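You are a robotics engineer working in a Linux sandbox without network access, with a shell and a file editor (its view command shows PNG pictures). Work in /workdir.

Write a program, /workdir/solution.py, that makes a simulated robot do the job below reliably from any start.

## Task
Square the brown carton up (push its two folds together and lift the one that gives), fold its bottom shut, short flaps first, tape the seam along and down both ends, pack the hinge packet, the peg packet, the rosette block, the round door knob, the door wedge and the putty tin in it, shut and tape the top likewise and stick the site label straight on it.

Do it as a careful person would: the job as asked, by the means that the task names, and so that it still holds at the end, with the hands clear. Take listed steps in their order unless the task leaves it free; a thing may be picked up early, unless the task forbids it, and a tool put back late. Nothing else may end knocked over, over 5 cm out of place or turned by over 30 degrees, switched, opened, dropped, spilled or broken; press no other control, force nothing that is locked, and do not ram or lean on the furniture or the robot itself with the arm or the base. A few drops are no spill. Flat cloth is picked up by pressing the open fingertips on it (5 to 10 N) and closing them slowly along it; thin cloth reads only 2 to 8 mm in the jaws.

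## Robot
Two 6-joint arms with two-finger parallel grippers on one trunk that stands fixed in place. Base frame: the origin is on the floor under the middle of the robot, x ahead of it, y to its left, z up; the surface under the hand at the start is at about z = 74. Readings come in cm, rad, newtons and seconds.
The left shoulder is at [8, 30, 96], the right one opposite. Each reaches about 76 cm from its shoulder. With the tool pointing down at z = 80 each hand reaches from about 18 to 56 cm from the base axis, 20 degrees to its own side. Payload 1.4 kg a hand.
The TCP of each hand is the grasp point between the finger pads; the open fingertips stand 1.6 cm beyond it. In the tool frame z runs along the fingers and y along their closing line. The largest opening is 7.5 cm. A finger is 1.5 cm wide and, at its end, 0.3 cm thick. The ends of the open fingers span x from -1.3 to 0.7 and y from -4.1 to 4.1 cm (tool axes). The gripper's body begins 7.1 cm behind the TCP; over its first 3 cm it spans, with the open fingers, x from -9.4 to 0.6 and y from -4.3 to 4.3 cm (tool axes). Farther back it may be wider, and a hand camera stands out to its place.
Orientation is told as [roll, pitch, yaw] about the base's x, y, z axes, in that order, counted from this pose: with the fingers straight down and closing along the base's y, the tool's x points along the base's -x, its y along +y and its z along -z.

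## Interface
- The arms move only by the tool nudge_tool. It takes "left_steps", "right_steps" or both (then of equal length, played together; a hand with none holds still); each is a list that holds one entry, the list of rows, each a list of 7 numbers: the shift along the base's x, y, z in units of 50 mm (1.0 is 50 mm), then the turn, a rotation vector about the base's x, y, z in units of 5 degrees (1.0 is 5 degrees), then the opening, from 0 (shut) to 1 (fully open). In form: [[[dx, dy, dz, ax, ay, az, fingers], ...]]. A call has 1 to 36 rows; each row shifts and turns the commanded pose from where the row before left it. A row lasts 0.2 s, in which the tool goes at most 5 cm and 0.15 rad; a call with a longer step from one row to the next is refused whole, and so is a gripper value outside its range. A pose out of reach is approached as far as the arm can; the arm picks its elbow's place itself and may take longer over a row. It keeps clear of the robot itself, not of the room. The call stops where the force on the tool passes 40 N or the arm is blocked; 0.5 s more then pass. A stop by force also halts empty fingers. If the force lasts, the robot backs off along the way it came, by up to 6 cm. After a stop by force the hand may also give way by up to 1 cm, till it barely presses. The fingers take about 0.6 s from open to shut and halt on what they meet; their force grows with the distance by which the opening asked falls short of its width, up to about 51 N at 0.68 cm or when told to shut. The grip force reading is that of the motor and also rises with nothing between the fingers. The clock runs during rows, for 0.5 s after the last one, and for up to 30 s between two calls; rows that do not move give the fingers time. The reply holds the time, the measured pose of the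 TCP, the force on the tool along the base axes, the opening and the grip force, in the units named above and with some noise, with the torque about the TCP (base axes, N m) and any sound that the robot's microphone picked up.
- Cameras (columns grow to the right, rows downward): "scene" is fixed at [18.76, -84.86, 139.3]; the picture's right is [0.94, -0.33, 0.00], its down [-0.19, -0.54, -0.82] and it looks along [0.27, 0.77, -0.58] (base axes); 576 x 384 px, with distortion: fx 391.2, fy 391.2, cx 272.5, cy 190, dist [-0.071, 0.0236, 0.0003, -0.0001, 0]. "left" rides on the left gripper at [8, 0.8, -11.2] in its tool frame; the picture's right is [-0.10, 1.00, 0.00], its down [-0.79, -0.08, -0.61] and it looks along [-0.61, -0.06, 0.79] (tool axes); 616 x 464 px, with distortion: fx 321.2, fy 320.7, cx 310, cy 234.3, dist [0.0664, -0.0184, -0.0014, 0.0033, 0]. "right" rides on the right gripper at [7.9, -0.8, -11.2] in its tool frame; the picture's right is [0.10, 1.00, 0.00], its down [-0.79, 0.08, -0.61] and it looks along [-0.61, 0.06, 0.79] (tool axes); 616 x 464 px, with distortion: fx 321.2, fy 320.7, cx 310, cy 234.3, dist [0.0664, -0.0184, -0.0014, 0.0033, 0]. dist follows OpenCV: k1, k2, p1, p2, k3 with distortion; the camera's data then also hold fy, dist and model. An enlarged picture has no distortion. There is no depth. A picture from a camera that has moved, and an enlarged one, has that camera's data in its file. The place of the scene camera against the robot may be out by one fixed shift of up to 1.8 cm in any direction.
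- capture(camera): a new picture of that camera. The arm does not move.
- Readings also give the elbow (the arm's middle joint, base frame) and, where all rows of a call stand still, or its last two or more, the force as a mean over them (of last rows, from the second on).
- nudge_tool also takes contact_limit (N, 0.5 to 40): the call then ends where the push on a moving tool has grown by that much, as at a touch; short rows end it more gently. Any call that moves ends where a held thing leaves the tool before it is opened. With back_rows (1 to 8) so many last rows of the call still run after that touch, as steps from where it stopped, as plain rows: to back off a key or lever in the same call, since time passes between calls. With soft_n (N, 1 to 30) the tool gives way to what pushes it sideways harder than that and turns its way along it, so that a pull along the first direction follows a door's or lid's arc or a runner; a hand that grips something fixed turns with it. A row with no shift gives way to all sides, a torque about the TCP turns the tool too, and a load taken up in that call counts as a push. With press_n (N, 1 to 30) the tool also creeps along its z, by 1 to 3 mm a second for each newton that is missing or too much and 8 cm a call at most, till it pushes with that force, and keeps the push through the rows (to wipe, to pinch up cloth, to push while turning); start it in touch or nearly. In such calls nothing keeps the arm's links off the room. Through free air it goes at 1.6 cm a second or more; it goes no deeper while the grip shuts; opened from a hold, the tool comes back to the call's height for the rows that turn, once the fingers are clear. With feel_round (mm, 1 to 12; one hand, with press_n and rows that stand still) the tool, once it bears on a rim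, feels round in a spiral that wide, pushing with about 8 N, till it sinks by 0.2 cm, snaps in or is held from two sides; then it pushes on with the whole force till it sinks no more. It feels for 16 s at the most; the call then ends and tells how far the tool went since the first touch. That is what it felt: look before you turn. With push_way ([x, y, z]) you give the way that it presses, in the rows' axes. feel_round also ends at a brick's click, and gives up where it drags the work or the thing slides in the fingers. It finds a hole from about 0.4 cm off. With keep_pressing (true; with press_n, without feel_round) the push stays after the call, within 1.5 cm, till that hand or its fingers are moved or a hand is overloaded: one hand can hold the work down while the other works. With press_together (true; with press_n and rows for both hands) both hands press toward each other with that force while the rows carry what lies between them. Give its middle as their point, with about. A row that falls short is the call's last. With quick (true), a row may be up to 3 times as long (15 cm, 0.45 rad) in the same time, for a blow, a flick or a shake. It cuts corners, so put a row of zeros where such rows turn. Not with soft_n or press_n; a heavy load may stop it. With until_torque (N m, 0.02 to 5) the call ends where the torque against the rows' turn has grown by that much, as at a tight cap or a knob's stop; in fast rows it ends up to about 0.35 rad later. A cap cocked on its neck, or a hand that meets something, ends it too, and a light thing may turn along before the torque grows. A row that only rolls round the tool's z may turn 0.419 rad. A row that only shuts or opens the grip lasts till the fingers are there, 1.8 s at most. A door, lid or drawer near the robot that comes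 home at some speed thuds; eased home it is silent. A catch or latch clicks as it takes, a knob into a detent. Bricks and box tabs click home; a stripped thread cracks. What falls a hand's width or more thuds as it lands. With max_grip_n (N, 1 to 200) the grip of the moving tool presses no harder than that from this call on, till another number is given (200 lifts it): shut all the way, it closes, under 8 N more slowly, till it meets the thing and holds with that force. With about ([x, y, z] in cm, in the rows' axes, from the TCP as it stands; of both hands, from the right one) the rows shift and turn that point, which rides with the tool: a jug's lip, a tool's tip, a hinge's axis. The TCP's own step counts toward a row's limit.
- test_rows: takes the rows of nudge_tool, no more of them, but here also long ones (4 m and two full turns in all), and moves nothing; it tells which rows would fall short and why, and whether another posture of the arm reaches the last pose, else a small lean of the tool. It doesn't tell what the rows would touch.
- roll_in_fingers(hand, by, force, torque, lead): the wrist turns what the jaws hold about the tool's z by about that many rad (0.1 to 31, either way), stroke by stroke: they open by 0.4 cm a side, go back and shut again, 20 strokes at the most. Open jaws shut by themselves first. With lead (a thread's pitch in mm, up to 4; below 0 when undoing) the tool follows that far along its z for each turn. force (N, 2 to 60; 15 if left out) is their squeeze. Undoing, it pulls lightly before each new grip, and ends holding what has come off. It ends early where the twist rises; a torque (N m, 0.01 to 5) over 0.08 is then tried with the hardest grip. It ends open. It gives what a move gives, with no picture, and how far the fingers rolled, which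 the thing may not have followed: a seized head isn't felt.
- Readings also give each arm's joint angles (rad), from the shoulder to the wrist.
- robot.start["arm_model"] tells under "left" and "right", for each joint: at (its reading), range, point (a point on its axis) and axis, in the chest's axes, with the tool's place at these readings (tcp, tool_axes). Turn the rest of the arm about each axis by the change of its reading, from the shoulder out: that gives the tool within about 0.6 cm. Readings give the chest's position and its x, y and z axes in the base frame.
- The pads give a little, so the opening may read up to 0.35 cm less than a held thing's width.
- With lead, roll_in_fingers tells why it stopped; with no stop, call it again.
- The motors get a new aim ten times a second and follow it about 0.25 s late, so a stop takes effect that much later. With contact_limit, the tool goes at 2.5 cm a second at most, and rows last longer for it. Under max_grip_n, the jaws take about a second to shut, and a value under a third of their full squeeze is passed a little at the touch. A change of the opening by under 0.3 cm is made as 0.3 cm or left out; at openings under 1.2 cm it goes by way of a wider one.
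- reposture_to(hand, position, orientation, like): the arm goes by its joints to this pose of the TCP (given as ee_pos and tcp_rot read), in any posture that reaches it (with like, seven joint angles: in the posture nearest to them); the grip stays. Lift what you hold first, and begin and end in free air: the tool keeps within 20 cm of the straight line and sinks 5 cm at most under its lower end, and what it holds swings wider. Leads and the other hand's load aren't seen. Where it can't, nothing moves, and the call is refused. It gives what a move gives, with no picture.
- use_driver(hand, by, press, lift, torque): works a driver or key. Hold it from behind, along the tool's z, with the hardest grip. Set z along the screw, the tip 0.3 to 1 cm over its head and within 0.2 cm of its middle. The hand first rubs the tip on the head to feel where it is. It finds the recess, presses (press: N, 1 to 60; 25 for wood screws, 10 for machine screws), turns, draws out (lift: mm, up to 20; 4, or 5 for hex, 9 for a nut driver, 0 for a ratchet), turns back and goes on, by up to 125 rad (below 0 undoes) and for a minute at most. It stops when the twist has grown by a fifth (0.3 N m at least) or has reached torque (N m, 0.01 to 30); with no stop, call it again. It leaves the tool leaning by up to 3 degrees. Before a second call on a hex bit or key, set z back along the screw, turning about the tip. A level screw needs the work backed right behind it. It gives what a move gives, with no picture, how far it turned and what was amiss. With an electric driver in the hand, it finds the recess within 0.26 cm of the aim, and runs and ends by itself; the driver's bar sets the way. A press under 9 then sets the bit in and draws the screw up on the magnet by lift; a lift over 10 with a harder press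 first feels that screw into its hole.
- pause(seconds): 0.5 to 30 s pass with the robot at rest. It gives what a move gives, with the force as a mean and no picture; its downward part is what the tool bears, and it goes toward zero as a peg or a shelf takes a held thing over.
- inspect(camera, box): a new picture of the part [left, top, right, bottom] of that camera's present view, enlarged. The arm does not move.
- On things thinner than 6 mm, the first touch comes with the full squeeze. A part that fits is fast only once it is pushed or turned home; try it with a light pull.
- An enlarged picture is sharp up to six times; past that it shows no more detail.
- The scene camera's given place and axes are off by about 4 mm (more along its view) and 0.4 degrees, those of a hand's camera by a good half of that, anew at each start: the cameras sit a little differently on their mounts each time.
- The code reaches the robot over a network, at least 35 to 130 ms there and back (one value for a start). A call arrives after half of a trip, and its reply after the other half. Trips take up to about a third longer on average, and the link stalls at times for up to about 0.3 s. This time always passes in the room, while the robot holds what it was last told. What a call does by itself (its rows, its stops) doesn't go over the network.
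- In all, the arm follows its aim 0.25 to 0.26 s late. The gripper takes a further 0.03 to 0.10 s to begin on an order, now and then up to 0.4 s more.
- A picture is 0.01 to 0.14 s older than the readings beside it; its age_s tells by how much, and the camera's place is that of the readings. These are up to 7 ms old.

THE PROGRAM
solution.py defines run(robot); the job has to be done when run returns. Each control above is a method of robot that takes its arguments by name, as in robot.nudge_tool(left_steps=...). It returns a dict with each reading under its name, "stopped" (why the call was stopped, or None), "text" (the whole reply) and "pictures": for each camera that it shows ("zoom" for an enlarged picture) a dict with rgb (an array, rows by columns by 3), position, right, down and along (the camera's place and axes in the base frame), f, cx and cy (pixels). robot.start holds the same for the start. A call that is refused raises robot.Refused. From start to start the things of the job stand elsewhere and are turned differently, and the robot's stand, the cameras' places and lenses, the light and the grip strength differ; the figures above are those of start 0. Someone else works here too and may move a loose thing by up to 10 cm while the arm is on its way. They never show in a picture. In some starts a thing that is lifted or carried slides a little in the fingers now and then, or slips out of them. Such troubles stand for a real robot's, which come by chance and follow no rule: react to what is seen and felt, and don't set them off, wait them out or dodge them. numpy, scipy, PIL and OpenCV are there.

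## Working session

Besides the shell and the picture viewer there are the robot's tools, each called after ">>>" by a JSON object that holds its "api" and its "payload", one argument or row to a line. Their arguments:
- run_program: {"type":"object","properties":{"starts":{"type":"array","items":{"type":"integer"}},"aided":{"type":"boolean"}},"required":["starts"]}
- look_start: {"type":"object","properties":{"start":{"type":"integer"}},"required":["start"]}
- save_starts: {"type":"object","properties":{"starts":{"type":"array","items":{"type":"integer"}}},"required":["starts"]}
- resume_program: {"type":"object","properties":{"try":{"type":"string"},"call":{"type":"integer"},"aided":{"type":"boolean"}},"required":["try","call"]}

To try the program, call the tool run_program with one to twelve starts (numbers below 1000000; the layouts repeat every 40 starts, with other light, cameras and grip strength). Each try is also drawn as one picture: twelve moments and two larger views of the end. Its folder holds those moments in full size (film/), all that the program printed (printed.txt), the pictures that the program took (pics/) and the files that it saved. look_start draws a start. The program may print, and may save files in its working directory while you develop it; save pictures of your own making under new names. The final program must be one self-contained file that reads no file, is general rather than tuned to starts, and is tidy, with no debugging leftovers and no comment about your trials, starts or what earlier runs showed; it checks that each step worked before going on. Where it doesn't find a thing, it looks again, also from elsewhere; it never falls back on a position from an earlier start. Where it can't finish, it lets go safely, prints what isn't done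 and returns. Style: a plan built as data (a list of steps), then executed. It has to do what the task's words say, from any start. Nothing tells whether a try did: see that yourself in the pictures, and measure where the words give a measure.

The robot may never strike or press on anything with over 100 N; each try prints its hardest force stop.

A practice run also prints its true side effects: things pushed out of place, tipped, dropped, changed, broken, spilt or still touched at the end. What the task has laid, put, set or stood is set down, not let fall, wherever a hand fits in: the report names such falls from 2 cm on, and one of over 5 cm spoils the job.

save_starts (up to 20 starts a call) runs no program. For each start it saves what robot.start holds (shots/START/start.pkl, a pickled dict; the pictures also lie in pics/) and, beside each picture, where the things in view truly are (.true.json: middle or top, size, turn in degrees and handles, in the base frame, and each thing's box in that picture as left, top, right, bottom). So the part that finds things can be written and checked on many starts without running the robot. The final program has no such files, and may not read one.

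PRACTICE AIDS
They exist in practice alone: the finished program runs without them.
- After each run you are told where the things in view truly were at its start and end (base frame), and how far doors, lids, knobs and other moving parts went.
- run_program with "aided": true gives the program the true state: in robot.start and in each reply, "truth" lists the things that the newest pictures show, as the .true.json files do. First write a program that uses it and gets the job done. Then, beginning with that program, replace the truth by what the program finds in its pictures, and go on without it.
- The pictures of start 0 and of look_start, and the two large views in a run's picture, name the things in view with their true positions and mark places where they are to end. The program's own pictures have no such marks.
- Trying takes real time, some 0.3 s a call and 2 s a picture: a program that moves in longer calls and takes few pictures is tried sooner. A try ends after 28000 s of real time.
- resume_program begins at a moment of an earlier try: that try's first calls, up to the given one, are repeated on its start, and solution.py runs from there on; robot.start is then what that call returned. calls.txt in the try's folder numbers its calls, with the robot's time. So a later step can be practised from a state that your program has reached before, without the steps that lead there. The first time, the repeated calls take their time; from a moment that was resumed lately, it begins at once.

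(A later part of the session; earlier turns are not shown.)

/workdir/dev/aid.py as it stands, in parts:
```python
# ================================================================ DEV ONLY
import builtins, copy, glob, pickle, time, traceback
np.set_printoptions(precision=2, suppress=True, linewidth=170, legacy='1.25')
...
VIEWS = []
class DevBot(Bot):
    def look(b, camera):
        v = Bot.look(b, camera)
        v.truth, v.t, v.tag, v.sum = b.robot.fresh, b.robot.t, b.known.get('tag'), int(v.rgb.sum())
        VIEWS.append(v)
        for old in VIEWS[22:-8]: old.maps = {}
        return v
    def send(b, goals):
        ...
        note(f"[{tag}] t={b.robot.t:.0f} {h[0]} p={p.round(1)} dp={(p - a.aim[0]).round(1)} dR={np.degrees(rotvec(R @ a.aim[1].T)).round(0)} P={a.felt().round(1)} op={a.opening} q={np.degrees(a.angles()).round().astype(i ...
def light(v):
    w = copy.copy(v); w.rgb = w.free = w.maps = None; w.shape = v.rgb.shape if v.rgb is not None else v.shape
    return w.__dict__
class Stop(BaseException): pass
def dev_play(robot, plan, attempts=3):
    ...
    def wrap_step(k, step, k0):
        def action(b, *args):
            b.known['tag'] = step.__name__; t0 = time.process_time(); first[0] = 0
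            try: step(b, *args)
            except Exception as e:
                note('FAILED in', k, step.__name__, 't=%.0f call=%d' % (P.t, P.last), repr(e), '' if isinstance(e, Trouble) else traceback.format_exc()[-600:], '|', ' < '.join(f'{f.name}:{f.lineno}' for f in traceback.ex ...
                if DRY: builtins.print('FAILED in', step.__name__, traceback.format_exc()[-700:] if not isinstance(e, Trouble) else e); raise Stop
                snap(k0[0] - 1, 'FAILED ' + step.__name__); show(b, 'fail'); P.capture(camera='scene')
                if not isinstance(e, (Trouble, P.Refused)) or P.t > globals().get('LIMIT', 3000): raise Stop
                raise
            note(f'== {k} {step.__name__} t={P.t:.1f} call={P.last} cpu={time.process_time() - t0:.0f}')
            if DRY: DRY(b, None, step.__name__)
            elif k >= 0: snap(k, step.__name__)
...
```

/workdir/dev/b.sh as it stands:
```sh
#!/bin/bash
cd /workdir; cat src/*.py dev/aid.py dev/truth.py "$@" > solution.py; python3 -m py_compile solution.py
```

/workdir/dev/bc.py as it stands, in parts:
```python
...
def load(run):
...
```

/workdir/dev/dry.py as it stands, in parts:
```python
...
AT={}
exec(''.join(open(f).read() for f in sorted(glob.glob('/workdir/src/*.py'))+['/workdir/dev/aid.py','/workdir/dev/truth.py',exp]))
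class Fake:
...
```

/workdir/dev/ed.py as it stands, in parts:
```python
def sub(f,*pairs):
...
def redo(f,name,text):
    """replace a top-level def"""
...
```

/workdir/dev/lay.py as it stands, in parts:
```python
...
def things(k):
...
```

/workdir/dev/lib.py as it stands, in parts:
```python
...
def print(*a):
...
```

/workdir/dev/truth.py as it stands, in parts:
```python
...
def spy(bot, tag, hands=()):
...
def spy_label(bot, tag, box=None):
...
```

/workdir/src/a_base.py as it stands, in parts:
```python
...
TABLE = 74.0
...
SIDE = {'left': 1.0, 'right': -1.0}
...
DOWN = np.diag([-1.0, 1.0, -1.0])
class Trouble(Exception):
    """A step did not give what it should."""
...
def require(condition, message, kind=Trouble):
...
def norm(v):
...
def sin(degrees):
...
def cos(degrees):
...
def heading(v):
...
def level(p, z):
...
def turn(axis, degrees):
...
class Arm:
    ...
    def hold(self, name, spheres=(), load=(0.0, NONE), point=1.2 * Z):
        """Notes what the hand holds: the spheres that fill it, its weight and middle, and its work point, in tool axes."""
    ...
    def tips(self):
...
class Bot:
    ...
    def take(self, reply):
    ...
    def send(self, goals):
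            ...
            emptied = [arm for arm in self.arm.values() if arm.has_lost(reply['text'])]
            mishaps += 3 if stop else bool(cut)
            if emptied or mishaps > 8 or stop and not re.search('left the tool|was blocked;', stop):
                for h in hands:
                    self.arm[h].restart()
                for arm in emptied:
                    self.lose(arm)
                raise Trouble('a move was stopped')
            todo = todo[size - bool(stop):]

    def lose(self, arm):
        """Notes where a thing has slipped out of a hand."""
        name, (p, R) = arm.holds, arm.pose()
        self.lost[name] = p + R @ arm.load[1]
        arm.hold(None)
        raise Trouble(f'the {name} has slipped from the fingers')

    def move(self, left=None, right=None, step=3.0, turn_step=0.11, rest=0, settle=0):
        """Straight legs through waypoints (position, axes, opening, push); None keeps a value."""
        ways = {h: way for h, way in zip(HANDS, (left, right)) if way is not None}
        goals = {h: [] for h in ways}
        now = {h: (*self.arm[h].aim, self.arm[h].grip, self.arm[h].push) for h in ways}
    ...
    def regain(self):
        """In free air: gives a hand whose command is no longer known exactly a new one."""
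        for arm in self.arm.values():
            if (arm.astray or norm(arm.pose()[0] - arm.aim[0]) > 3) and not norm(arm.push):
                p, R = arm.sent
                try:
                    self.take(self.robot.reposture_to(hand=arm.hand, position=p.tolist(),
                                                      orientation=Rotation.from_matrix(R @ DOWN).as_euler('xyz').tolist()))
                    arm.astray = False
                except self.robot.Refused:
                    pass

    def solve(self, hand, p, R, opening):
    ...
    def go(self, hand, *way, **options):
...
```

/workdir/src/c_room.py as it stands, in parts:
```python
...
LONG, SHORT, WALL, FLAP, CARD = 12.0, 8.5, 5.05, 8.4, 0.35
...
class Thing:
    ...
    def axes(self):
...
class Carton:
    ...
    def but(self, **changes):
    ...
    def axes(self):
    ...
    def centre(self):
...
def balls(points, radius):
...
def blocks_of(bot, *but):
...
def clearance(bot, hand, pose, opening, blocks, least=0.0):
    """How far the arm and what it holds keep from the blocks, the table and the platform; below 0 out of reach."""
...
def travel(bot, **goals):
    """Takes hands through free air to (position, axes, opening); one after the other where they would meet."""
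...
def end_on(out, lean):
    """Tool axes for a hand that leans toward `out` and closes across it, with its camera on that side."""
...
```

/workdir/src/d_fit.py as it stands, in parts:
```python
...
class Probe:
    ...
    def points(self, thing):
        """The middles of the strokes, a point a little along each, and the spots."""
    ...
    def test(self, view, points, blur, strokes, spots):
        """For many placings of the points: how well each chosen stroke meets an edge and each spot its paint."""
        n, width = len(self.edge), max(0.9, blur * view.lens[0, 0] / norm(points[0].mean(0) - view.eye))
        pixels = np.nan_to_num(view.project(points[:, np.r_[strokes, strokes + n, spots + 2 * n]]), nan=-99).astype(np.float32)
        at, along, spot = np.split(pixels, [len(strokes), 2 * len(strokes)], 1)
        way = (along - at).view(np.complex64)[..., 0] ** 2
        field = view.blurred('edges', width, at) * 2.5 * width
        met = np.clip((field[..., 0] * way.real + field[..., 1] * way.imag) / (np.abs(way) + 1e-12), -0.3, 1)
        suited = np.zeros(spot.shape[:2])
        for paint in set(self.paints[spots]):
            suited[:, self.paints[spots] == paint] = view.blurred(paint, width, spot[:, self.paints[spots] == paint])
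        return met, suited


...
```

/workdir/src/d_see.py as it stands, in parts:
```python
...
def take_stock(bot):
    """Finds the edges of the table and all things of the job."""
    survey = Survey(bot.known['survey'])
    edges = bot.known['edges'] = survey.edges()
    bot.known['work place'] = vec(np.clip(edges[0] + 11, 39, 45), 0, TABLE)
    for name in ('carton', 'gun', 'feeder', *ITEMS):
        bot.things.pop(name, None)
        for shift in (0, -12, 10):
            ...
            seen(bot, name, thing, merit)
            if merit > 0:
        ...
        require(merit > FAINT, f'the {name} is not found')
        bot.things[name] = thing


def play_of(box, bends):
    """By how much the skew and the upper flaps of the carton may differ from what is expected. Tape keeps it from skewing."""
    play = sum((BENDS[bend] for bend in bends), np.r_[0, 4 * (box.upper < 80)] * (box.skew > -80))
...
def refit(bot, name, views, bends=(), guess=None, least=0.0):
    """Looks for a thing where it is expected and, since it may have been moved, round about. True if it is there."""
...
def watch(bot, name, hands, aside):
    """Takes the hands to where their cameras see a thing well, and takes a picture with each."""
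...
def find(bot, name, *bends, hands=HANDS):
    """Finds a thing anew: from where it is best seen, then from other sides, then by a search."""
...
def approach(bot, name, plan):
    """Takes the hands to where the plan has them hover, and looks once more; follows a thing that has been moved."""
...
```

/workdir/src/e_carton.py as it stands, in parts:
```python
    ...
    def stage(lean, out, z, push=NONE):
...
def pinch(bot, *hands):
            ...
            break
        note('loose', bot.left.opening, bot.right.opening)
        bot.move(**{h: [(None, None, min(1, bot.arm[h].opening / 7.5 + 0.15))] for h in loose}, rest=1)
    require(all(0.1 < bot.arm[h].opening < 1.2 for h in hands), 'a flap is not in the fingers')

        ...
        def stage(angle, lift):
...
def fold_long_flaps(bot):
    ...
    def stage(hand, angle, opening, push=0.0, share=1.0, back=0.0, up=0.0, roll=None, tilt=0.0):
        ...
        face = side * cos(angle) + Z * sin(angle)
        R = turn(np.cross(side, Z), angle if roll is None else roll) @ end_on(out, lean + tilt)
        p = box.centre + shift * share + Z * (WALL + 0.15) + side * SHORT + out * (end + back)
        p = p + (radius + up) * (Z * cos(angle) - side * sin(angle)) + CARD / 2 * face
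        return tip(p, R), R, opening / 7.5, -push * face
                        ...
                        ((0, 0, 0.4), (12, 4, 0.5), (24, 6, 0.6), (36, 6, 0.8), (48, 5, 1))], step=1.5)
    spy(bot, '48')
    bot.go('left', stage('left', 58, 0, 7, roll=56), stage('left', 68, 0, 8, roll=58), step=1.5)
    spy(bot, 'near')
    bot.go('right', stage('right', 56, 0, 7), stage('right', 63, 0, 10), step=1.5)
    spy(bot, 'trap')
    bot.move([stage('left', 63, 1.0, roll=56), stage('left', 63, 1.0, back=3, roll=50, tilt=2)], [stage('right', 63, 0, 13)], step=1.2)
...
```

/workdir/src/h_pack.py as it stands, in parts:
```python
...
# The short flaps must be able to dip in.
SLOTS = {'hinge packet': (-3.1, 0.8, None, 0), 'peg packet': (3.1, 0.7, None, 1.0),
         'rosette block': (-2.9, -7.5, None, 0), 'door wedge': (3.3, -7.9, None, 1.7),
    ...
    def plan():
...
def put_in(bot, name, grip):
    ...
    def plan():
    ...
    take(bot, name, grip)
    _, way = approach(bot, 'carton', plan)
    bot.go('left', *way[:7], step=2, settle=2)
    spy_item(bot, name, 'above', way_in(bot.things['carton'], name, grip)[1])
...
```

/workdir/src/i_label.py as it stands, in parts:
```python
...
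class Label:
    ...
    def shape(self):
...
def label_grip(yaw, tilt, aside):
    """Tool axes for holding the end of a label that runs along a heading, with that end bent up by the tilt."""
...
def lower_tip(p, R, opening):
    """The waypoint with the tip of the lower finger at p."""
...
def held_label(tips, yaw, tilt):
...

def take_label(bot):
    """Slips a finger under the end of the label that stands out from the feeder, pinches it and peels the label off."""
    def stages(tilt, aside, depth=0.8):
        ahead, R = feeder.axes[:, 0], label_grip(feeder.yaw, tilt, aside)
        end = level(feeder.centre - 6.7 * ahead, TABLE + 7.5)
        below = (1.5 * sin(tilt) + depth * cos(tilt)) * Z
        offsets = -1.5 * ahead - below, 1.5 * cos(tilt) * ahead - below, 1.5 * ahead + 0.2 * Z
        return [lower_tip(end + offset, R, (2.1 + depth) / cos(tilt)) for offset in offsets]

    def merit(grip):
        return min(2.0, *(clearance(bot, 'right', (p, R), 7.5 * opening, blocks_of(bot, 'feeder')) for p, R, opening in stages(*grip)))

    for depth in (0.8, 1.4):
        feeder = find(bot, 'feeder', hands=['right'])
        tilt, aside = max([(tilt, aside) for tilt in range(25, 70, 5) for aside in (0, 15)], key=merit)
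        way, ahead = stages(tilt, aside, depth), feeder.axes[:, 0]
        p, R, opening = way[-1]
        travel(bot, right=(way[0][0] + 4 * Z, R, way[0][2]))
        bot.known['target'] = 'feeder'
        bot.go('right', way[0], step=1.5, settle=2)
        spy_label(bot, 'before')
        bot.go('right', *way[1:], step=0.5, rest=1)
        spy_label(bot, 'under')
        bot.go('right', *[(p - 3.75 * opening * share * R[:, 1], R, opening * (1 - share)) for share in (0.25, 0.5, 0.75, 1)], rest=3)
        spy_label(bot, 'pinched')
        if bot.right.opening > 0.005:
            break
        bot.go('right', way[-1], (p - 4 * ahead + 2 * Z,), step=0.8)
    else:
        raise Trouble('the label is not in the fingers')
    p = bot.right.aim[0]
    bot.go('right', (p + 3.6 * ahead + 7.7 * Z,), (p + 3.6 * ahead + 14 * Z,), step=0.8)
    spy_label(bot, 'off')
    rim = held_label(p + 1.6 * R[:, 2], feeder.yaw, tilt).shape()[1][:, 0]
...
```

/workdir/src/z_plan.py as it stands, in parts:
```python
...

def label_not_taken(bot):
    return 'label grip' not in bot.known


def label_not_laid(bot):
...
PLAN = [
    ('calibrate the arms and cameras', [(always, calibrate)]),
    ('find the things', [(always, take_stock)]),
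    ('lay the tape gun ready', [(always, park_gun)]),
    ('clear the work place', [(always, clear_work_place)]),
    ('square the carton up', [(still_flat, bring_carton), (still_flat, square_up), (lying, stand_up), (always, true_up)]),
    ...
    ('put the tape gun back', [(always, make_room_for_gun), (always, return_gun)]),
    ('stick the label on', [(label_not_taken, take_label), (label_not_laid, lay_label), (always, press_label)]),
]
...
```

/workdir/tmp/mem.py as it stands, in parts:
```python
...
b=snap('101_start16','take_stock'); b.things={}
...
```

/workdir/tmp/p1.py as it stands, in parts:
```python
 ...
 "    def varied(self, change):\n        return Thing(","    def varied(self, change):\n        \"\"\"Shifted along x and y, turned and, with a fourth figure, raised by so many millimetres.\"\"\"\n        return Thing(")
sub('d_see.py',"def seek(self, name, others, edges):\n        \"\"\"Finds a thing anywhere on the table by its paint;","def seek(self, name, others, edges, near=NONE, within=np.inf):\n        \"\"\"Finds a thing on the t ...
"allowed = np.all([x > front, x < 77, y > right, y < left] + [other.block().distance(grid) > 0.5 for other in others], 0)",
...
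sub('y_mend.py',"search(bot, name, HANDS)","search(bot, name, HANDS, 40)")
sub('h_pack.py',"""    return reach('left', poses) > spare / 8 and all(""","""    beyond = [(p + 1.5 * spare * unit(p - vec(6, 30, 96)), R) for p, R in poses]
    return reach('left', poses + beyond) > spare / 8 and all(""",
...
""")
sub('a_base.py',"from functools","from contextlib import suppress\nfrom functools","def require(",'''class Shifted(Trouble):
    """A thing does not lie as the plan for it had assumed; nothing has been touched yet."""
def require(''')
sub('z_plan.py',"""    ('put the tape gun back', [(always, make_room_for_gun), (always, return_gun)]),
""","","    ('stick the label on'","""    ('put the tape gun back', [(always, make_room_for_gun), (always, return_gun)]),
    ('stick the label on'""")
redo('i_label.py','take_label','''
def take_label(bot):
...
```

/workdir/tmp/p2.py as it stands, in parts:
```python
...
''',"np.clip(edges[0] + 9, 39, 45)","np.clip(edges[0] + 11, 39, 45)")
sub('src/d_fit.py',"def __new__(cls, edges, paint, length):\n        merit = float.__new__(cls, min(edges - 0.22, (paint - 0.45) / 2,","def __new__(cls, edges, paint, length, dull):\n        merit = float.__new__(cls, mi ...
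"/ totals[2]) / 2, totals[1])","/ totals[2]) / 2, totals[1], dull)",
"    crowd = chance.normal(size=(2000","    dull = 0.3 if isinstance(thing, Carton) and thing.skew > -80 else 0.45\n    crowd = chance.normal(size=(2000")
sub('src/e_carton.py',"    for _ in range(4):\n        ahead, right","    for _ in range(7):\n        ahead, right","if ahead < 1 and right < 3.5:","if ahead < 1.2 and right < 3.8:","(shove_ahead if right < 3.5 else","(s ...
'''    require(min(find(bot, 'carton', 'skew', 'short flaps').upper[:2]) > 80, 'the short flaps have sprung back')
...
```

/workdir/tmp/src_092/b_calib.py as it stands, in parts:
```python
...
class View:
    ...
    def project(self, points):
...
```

```bash
cd /workdir; cat > tmp/e.py <<'E'
import sys; sys.path.insert(0,'dev')
from ed import *
sub('d_fit.py', """        pixels = np.nan_to_num(view.project(points[:, np.r_[strokes, strokes + n, spots + 2 * n]]), nan=-99).astype(np.float32)
""", """        parts = np.array_split(points[:, np.r_[strokes, strokes + n, spots + 2 * n]], len(points) // 40)
        pixels = np.nan_to_num(np.vstack([np.float32(view.project(part)) for part in parts]), nan=-99)
""")
sub('d_see.py', """        bot.things[name] = thing


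def play_of""", """        bot.things[name] = thing
    del bot.known['survey']


def play_of""")
sub('dev/aid.py', "        for old in VIEWS[22:-8]: old.maps = {}\n", "        if 'survey' not in b.known and len(VIEWS) > 22: VIEWS[:-30] = [o if isinstance(o, dict) else light(o) for o in VIEWS[:-30]]\n        for old in VIEWS[22:-8]: getattr(old, 'maps', {}).clear()\n",
    "def light(v):\n", "def light(v):\n    if isinstance(v, dict): return v\n",
    "cpu={time.process_time() - t0:.0f}'", "cpu={time.process_time() - t0:.0f} mb={resource.getrusage(0).ru_maxrss // 1024}'", "import builtins, copy,", "import builtins, resource, copy,")
# blocked under load
sub('a_base.py', """            todo = todo[size - bool(stop):]
""", """            todo = todo[size - bool(stop):]
            if len(todo) == 1 and '(right hand): the arm was blocked' in stop and self.right.load[0]:
                last = dict(zip(hands, todo[0]))
                self.set_command(self.right, *last['right'][:2])
                hands, todo = ['left'], [(last['left'],)]

    def set_command(self, arm, p, R):
        \"\"\"Commands a pose near the present one outright, also where a load makes the arm trail it by far.\"\"\"
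        with suppress(self.robot.Refused):
            angles = Rotation.from_matrix(R @ DOWN).as_euler('xyz')
            self.take(self.robot.reposture_to(hand=arm.hand, position=p.tolist(), orientation=angles.tolist()))
            arm.sent, arm.astray = (p, R), False
""", """                p, R = arm.sent
                try:
                    self.take(self.robot.reposture_to(hand=arm.hand, position=p.tolist(),
                                                      orientation=Rotation.from_matrix(R @ DOWN).as_euler('xyz').tolist()))
                    arm.astray = False
                except self.robot.Refused:
                    pass
""", """                self.set_command(arm, *arm.sent)
""")
# packing
sub('h_pack.py', "'hinge packet': (-3.1, 0.8, None, 0), 'peg packet': (3.1, 0.7, None, 1.0)", "'hinge packet': (-3.1, 1.0, None, 0), 'peg packet': (3.1, 0, None, 1.7)",
"""    _, way = approach(bot, 'carton', plan)
""", """    before = bot.things['carton']
    approach(bot, 'carton', plan)
    box = bot.things['carton']
    if norm(box.place - before.place) < 1.5:
        bot.things['carton'] = box.but(place=(box.place + before.place) / 2)
    way = plan()[1]
""")
# label
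redo('i_label.py', 'take_label', '''
def take_label(bot):
    """Slips a finger under the end of the label that stands out from the feeder, pinches it and peels the label off."""
    def stages(tilt, aside):
        ahead, R = feeder.axes[:, 0], label_grip(feeder.yaw, tilt, aside)
        end = level(feeder.centre - 6.7 * ahead, TABLE + 7.5)
        below = (1.5 * sin(tilt) + depth * cos(tilt)) * Z
        offsets = -1.5 * ahead - below, 1.5 * cos(tilt) * ahead - below, 1.5 * ahead + 0.2 * Z
        return [lower_tip(end + offset, R, (2.1 + depth) / cos(tilt)) for offset in offsets]

    def merit(grip):
        return min(2.0, *(clearance(bot, 'right', (p, R), 7.5 * opening, blocks_of(bot, 'feeder')) for p, R, opening in stages(*grip)))

    bot.right.hold(None)
    feeder, depth = find(bot, 'feeder', hands=['right']), 1.4 if 'label grip' in bot.known else 0.8
    tilt, aside = max([(tilt, aside) for tilt in range(25, 70, 5) for aside in (0, 15)], key=merit)
    way, ahead = stages(tilt, aside), feeder.axes[:, 0]
    p, R, opening = way[-1]
    travel(bot, right=(way[0][0] + 4 * Z, R, way[0][2]))
    bot.known['target'] = 'feeder'
    bot.go('right', way[0], step=1.5, settle=2)
    spy_label(bot, 'before')
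    bot.go('right', *way[1:], step=0.5, rest=1)
    spy_label(bot, 'under')
    bot.go('right', *[(p - 3.75 * opening * share * R[:, 1], R, opening * (1 - share)) for share in (0.25, 0.5, 0.75, 1)], rest=3)
    spy_label(bot, 'pinched')
    p = bot.right.aim[0]
    bot.go('right', (p + 3.6 * ahead + 7.7 * Z,), (p + 3.6 * ahead + 14 * Z,), step=0.8)
    spy_label(bot, 'off')
    rim = held_label(p + 1.6 * R[:, 2], feeder.yaw, tilt).shape()[1][:, 0]
    bot.right.hold('label', balls((rim - p) @ R, 1.5))
    bot.known['label grip'] = aside
''')
sub('z_plan.py', """def label_not_taken(bot):
    return 'label grip' not in bot.known
""", """def label_on_feeder(bot):
    return 'label grip' not in bot.known or label_not_laid(bot) and refit(bot, 'feeder', watch(bot, 'feeder', ['right'], 0))
""", "(label_not_taken, take_label)", "(label_on_feeder, take_label)")
# long flaps
sub('e_carton.py', """        R = turn(np.cross(side, Z), angle if roll is None else roll) @ end_on(out, lean + tilt)
""", """        R = turn(np.cross(side, Z), angle if roll is None else roll) @ end_on(out, lean + tilt)
        R = turn(Z, SIDE[hand] * max(0, -SIDE[hand] * heading(F @ X) - 3)) @ R
""", """    spy(bot, '48')
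""", """    spy(bot, '48')
    if max(bot.left.opening, bot.right.opening) > 0.75:
        bot.things['carton'] = goal.but(upper=(75, 75, 10, 10))
        raise Trouble('a short flap stands in the way of the long ones')
""", """bot.right.opening)
    bot.go('right', stage('right', 63, 0.9, 2)""", """bot.right.opening)
    require(bot.left.tips()[2] > goal.centre[2] + WALL + CARD + 0.2, 'the fingers have missed a long flap')
    bot.go('right', stage('right', 63, 0.9, 2)""")
E
python3 tmp/e.py; timeout 300 python3 tmp/mem.py | tail -4; grep -h "<48>" runs/10[01]*/log.txt runs/09[5-9]*/log.txt | sed 's/.*up=//' | awk '{v=($NF>$(NF-1))?$NF:$(NF-1); print v, $0}' | sort -rn | head -8;  grep -h "  height" runs/10[01]*/log.txt runs/09[5-9]*/log.txt | tr -d '[]' | awk '{print $4}' | sort -n | head -8 | tr '\n' ' '
```

```text
   door wedge [42.3 40.3 75.5] -9 0.23 354 MB peak 321 now 34.3s
   putty tin [67.  38.8 75.7] 0 0.18 354 MB peak 330 now 35.0s
[38.72 -0.28 74.  ] 0.20863537762690654
carton 403 MB peak 364 now 36.2s
1.56 [91 68  3 10] lo=[90 90 90 90] op 1.35 1.56
1.37 [81 86 19 15] lo=[90 90 90 90] op 0.9 1.37
0.29 [94 88 47 47] lo=[90 90 90 90] op 0.29 0.27
0.28 [96 97 47 46] lo=[0 0 0 0] op 0.28 0.28
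0.28 [96 96 47 46] lo=[0 0 0 0] op 0.28 0.28
0.28 [95 97 45 46] lo=[0 0 0 0] op 0.28 0.28
0.28 [95 96 49 50] lo=[0 0 0 0] op 0.28 0.28
0.28 [95 96 49 49] lo=[0 0 0 0] op 0.28 0.28
-0.83 0.97 1.14 1.15 1.15 1.22 1.28 1.3 
```

```bash
cd /workdir; echo 'LIMIT=1150
def run(robot): dev_play(robot, PLAN[:15], 4)' > dev/x4.py; dev/b.sh dev/x4.py; grep "^392 " runs/101_start14/calls.txt; python3 - <<'E'
import sys; sys.path.insert(0,'dev')
from off import *
for i,(a,s) in enumerate(PLAN): print(i,a,len(s),end='; ')
E
```

```text
392 848.0 s nudge_tool
0 calibrate the arms and cameras 1; 1 find the things 1; 2 lay the tape gun ready 1; 3 clear the work place 1; 4 square the carton up 4; 5 fold the bottom shut and tape its seam 9; 6 turn the carton round 1; 7 tape the bottom down its other end 8; 8 turn the carton over 2; 9 pack thing 1 of 6 1; 10 pack thing 2 of 6 1; 11 pack thing 3 of 6 1; 12 pack thing 4 of 6 1; 13 pack thing 5 of 6 1; 14 pack thing 6 of 6 1; 15 fold the top shut and tape its seam 9; 16 turn the carton round 1; 17 tape the top down its other end 8; 18 put the tape gun back 2; 19 stick the label on 3; 
```

```bash
cd /workdir; echo 'LIMIT=1150
def run(robot): dev_play(robot, PLAN[:16], 4)' > dev/x4.py; dev/b.sh dev/x4.py
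```

```text
(no output)
```

>>> {"api": "resume_program", "payload": {
  "try": "101_start14",
  "call": 392,
  "aided": true
}}

```text
start 14: the program ran to its end; ended at 941 s after 49 calls; force stops 0; side effects: site carton front top is still touched; picture: runs/105_start14/film.png
truly, at the start (base frame, cm): brown carton middle [53.4, 9.0, 74.2], turned -83.0 degrees; hinge packet middle [31.2, 4.0, 75.4], turned 144.0 degrees; brown carton inside top [48.9, 8.4, 82.8], turned -83.0 degrees; peg packet middle [53.2, 50.0, 75.7], turned 44.0 degrees; rosette block middle [31.8, 38.0, 75.2], turned -95.0 degrees; round door knob middle [33.5, 28.1, 75.9], turned -126.0 degrees; door wedge middle [42.9, 31.1, 75.5], turned -76.0 degrees; putty tin middle [36.4, 46.3, 75.7], turned -65.0 degrees; site label middle [30.2, -48.5, 81.5], turned -84.0 degrees; brown carton back bottom flap middle [46.2, -9.0, 75.2], turned to 0.0 degrees (shut 90.0, open 0.0); brown carton front bottom flap middle [44.1, 7.8, 74.2], turned to 0.0 degrees (shut 90.0, open 0.0); brown carton right bottom flap middle [47.1, -12.5, 74.5], turned to -0.0 degrees (shut 90.0, open 0.0); brown carton left bottom flap middle [44.0, 11.4, 74.9], turned to 0.0 degrees (shut 90.0, open 0.0); brown carton back wall middle [55.5, -7.8, 75.2], turned to 178.0 degrees (shut 90.0, open 0.0); brown carton left wall middle [52.9, 12.5, 74.9], turned to 2.0 degrees (shut 90.0, open 0.0); blue tape gun middle [46.5, -27.5, 76.9], turned -4.0 degrees
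truly, at the end (base frame, cm): brown carton middle [36.8, -5.6, 80.6], turned 82.0 degrees; site label middle [30.2, -48.5, 81.5], turned -84.0 degrees; brown carton left top flap middle [44.6, -14.5, 84.8], turned to 86.5 degrees (shut 90.0, open 0.0); brown carton right top flap middle [47.0, 1.1, 85.3], turned to 80.4 degrees (shut 90.0, open 0.0); brown carton front top flap middle [39.2, -6.0, 89.5], turned to 22.8 degrees (shut 90.0, open 0.0); brown carton left wall middle [43.7, -18.7, 79.9], turned to 88.6 degrees (shut 90.0, open 0.0); brown carton back top flap middle [54.5, -7.7, 88.6], turned to 3.8 degrees (shut 90.0, open 0.0); brown carton right wall middle [47.1, 5.4, 79.9], turned to 88.6 degrees (shut 90.0, open 0.0); brown carton back wall middle [54.0, -7.7, 79.2], turned to 91.4 degrees (shut 90.0, open 0.0); label feeder middle [32.8, -48.2, 77.7], turned -84.0 degrees; carton leaflet middle [82.5, -3.5, 87.3], turned -92.0 degrees; blue tape gun middle [48.6, -59.0, 76.9], turned 29.0 degrees
truly, parts that move: brown carton back bottom flap turns from 90 (shut) to 0 (open) degrees: 0 at the start, -1.5 to 90.5 on the way, 90 at the end; brown carton front bottom flap turns from 90 (shut) to 0 (open) degrees: 0 at the start, -0.3 to 90.5 on the way, 90 at the end; brown carton right bottom flap turns from 90 (shut) to 0 (open) degrees: -0 at the start, -1.5 to 163.7 on the way, 89.8 at the end; brown carton left bottom flap turns from 90 (shut) to 0 (open) degrees: 0 at the start, 0 to 163.5 on the way, 89.7 at the end; brown carton back wall turns from 90 (shut) to 0 (open) degrees: 178 at the start, 45 to 178 on the way, 91.4 at the end; brown carton left wall turns from 90 (shut) to 0 (open) degrees: 2 at the start, 2 to 130.9 on the way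, 88.6 at the end; brown carton right top flap turns from 90 (shut) to 0 (open) degrees: -0 at the start, -1.5 to 131.6 on the way, 80.4 at the end; brown carton back top flap turns from 90 (shut) to 0 (open) degrees: 0 at the start, -1.1 to 17.9 on the way, 3.8 at the end
Trying again to fold the top shut and tape its seam: a short flap stands in the way of the long ones.
Trying again to fold the top shut and tape its seam: a flap is not in the fingers.
Trying again to fold the top shut and tape its seam: a flap is not in the fingers.
```

```bash
cd /workdir; grep -v "<roll>\|^\[" runs/105*/log.txt | cut -c1-170 | head -40
```

```text
resumed /workdir/runs/101_start14/index.pkl 848.0 0.02 fold_short_flaps
   <pinch> t=855 xy=[40.2 -1. ] yaw=-2 skew=2 up=[80 86 -1  1] lo=[90 90 90 90] op 0.27 0.27
   <48> t=858 xy=[42.3 -5.8] yaw=-14 skew=0 up=[81 86 18 16] lo=[90 90 90 90] op 0.9 1.32
FAILED in 35 fold_long_flaps t=858 call=397 Trouble('a short flap stands in the way of the long ones')  | fold_long_flaps:1505
   !! t=863 stopped in row 4 (right hand): the held thing left the tool; the commanded pose is now the measured one || stopped in row 4 (right hand): the held thing left 
   seen xy=[41.4 -6. ] yaw=-9 skew=0 up=[81 81 20  6] m=0.34[  0.54   0.9  213.03] | err [0.1 0. ] 0 sk -1 fl [ 1 -5  1  2] lo [90 90 90 90]
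== -1 recover t=878.3 call=406 cpu=2 mb=194
FAILED in 35 fold_long_flaps t=888 call=412 Trouble('a flap is not in the fingers')  | require:38 < pinch:1371 < fold_long_flaps:1497
   seen xy=[42.7 -6.2] yaw=-9 skew=0 up=[90 90 50 57] m=0.22[  0.42   0.87 239.89] | err [0.1 0.1] 0 sk -1 fl [10  4 31 53] lo [90 90 90 90]
== -1 recover t=905.6 call=420 cpu=2 mb=206
FAILED in 35 fold_long_flaps t=915 call=426 Trouble('a flap is not in the fingers')  | require:38 < pinch:1371 < fold_long_flaps:1497
   seen xy=[43.6 -6.2] yaw=-10 skew=0 up=[90 90 50 55] m=0.21[  0.41   0.86 277.95] | err [0. 0.] -0 sk -1 fl [10  4 31 51] lo [90 90 90 90]
== -1 recover t=931.8 call=434 cpu=1 mb=221
FAILED in 35 fold_long_flaps t=941 call=440 Trouble('a flap is not in the fingers')  | require:38 < pinch:1371 < fold_long_flaps:1497
GAVE UP fold the top shut and tape its seam Trouble('a flap is not in the fingers')
```

```bash
cd /workdir; ls; wc -l src/*.py; ls dev; cat dev/b.sh; cat dev/x2.py; cat src/z_plan.py
```

```text
__pycache__
dev
log.txt
pics
rec.txt
runs
shots
solution.py
src
src_old1
start0
tmp
   376 src/a_base.py
   208 src/b_calib.py
   276 src/c_room.py
   141 src/d_fit.py
   207 src/d_see.py
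   313 src/e_carton.py
    72 src/f_turn.py
   274 src/g_tape.py
   218 src/h_pack.py
   144 src/i_label.py
    44 src/y_mend.py
    98 src/z_plan.py
  2371 total
aid.py
b.sh
ba.py
bb.py
bc.py
c.sh
c1.py
cal_test.py
col.py
d.sh
dry.py
dv.py
e1.py
e10.py
e11.py
e12.py
e13.py
e14.py
e2.py
e3.py
e4.py
e5.py
e6.py
e7.py
e8.py
e9.py
ed.py
geo.py
l.sh
last.sh
lay.py
lays.py
lib.py
mk.sh
off.py
p.sh
r.py
s.sh
s1.py
s2.py
s3.py
s3_old.py
sq.py
sq2.py
t.sh
t1.py
tn.py
truth.py
v.sh
x1.py
x2.py
x3.py
x4.py
x5.py
#!/bin/bash
cd /workdir; cat src/*.py dev/aid.py dev/truth.py "$@" > solution.py; python3 -m py_compile solution.py
def run(robot): dev_play(robot, PLAN)


# ---------------------------------------------------------------- the plan

def always(bot):
    return True


def still_flat(bot):
    return bot.things['carton'].skew < -30 and lying(bot)


def lying(bot):
    return bot.things['carton'].pitch != 0


def closed_end_up(bot):
    return not lying(bot) and bot.things['carton'].lower[0] < 45


def short_flaps_up(bot):
    return min(bot.things['carton'].upper[:2]) < 80


def long_flaps_up(bot):
    return min(bot.things['carton'].upper[2:]) < 80


def unheld(bot):
    return not norm(bot.left.push)


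def label_on_feeder(bot):
    return 'label grip' not in bot.known or label_not_laid(bot) and refit(bot, 'feeder', watch(bot, 'feeder', ['right'], 0))


def label_not_laid(bot):
    return 'label' not in bot.known


def shut_and_tape(end, depth, hold):
    """The stages for one end of the carton; its short flaps are bent to `depth` degrees for `hold` seconds."""
    strip = [(long_flaps_up, fold_long_flaps), (unheld, set_straight), (unheld, hold_down), (always, fetch_gun, REVERSED),
             (always, lay_tape), (always, cut_tape), (always, lay_gun_by), (always, check_strip)]
    return [(f'fold the {end} shut and tape its seam', [(short_flaps_up, fold_short_flaps, depth, hold), *strip]),
            ('turn the carton round', [(always, swap_ends)]),
            (f'tape the {end} down its other end', strip)]


# Each stage is an aim and its steps; each step is a condition, an action and the action's arguments.
PLAN = [
    ('calibrate the arms and cameras', [(always, calibrate)]),
    ('find the things', [(always, take_stock)]),
    ('lay the tape gun ready', [(always, park_gun)]),
    ('clear the work place', [(always, clear_work_place)]),
    ('square the carton up', [(still_flat, bring_carton), (still_flat, square_up), (lying, stand_up), (always, true_up)]),
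    *shut_and_tape('bottom', 153, 3),
    ('turn the carton over', [(closed_end_up, lay_over), (lying, stand_up)]),
    *[(f'pack thing {number + 1} of {len(ITEMS)}', [(always, pack_one)]) for number in range(len(ITEMS))],
    *shut_and_tape('top', 138, 30),
    ('put the tape gun back', [(always, make_room_for_gun), (always, return_gun)]),
    ('stick the label on', [(label_on_feeder, take_label), (label_not_laid, lay_label), (always, press_label)]),
]
ATTEMPTS = 4


def carry_out(bot, aim, steps):
    """Runs a stage; after trouble it puts things right and begins anew. Returns the trouble that remains, if any."""
    trouble = None
    for _ in range(ATTEMPTS):
        try:
            if trouble:
                print(f'Trying again to {aim}: {trouble}.')
                recover(bot)
            for condition, action, *arguments in steps:
                if condition(bot):
                    bot.known['carton before'] = bot.things.get('carton')
                    action(bot, *arguments)
            return None
        except (Trouble, bot.robot.Refused) as error:
            trouble = error
    return trouble


def run(robot):
    bot, undone = Bot(robot), []
    for number, (aim, steps) in enumerate(PLAN):
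        trouble = carry_out(bot, aim, steps)
        if trouble:
            undone.append(f'{aim} ({trouble})')
            if not isinstance(trouble, Doubt):
                undone += [later for later, _ in PLAN[number + 1:]]
                break
    try:
        let_go(bot)
    except (Trouble, robot.Refused) as trouble:
        undone.append(f'take the hands clear ({trouble})')
    print('Not done: ' + '; '.join(undone) + '.' if undone else 'The carton is packed, taped and labelled.')
```

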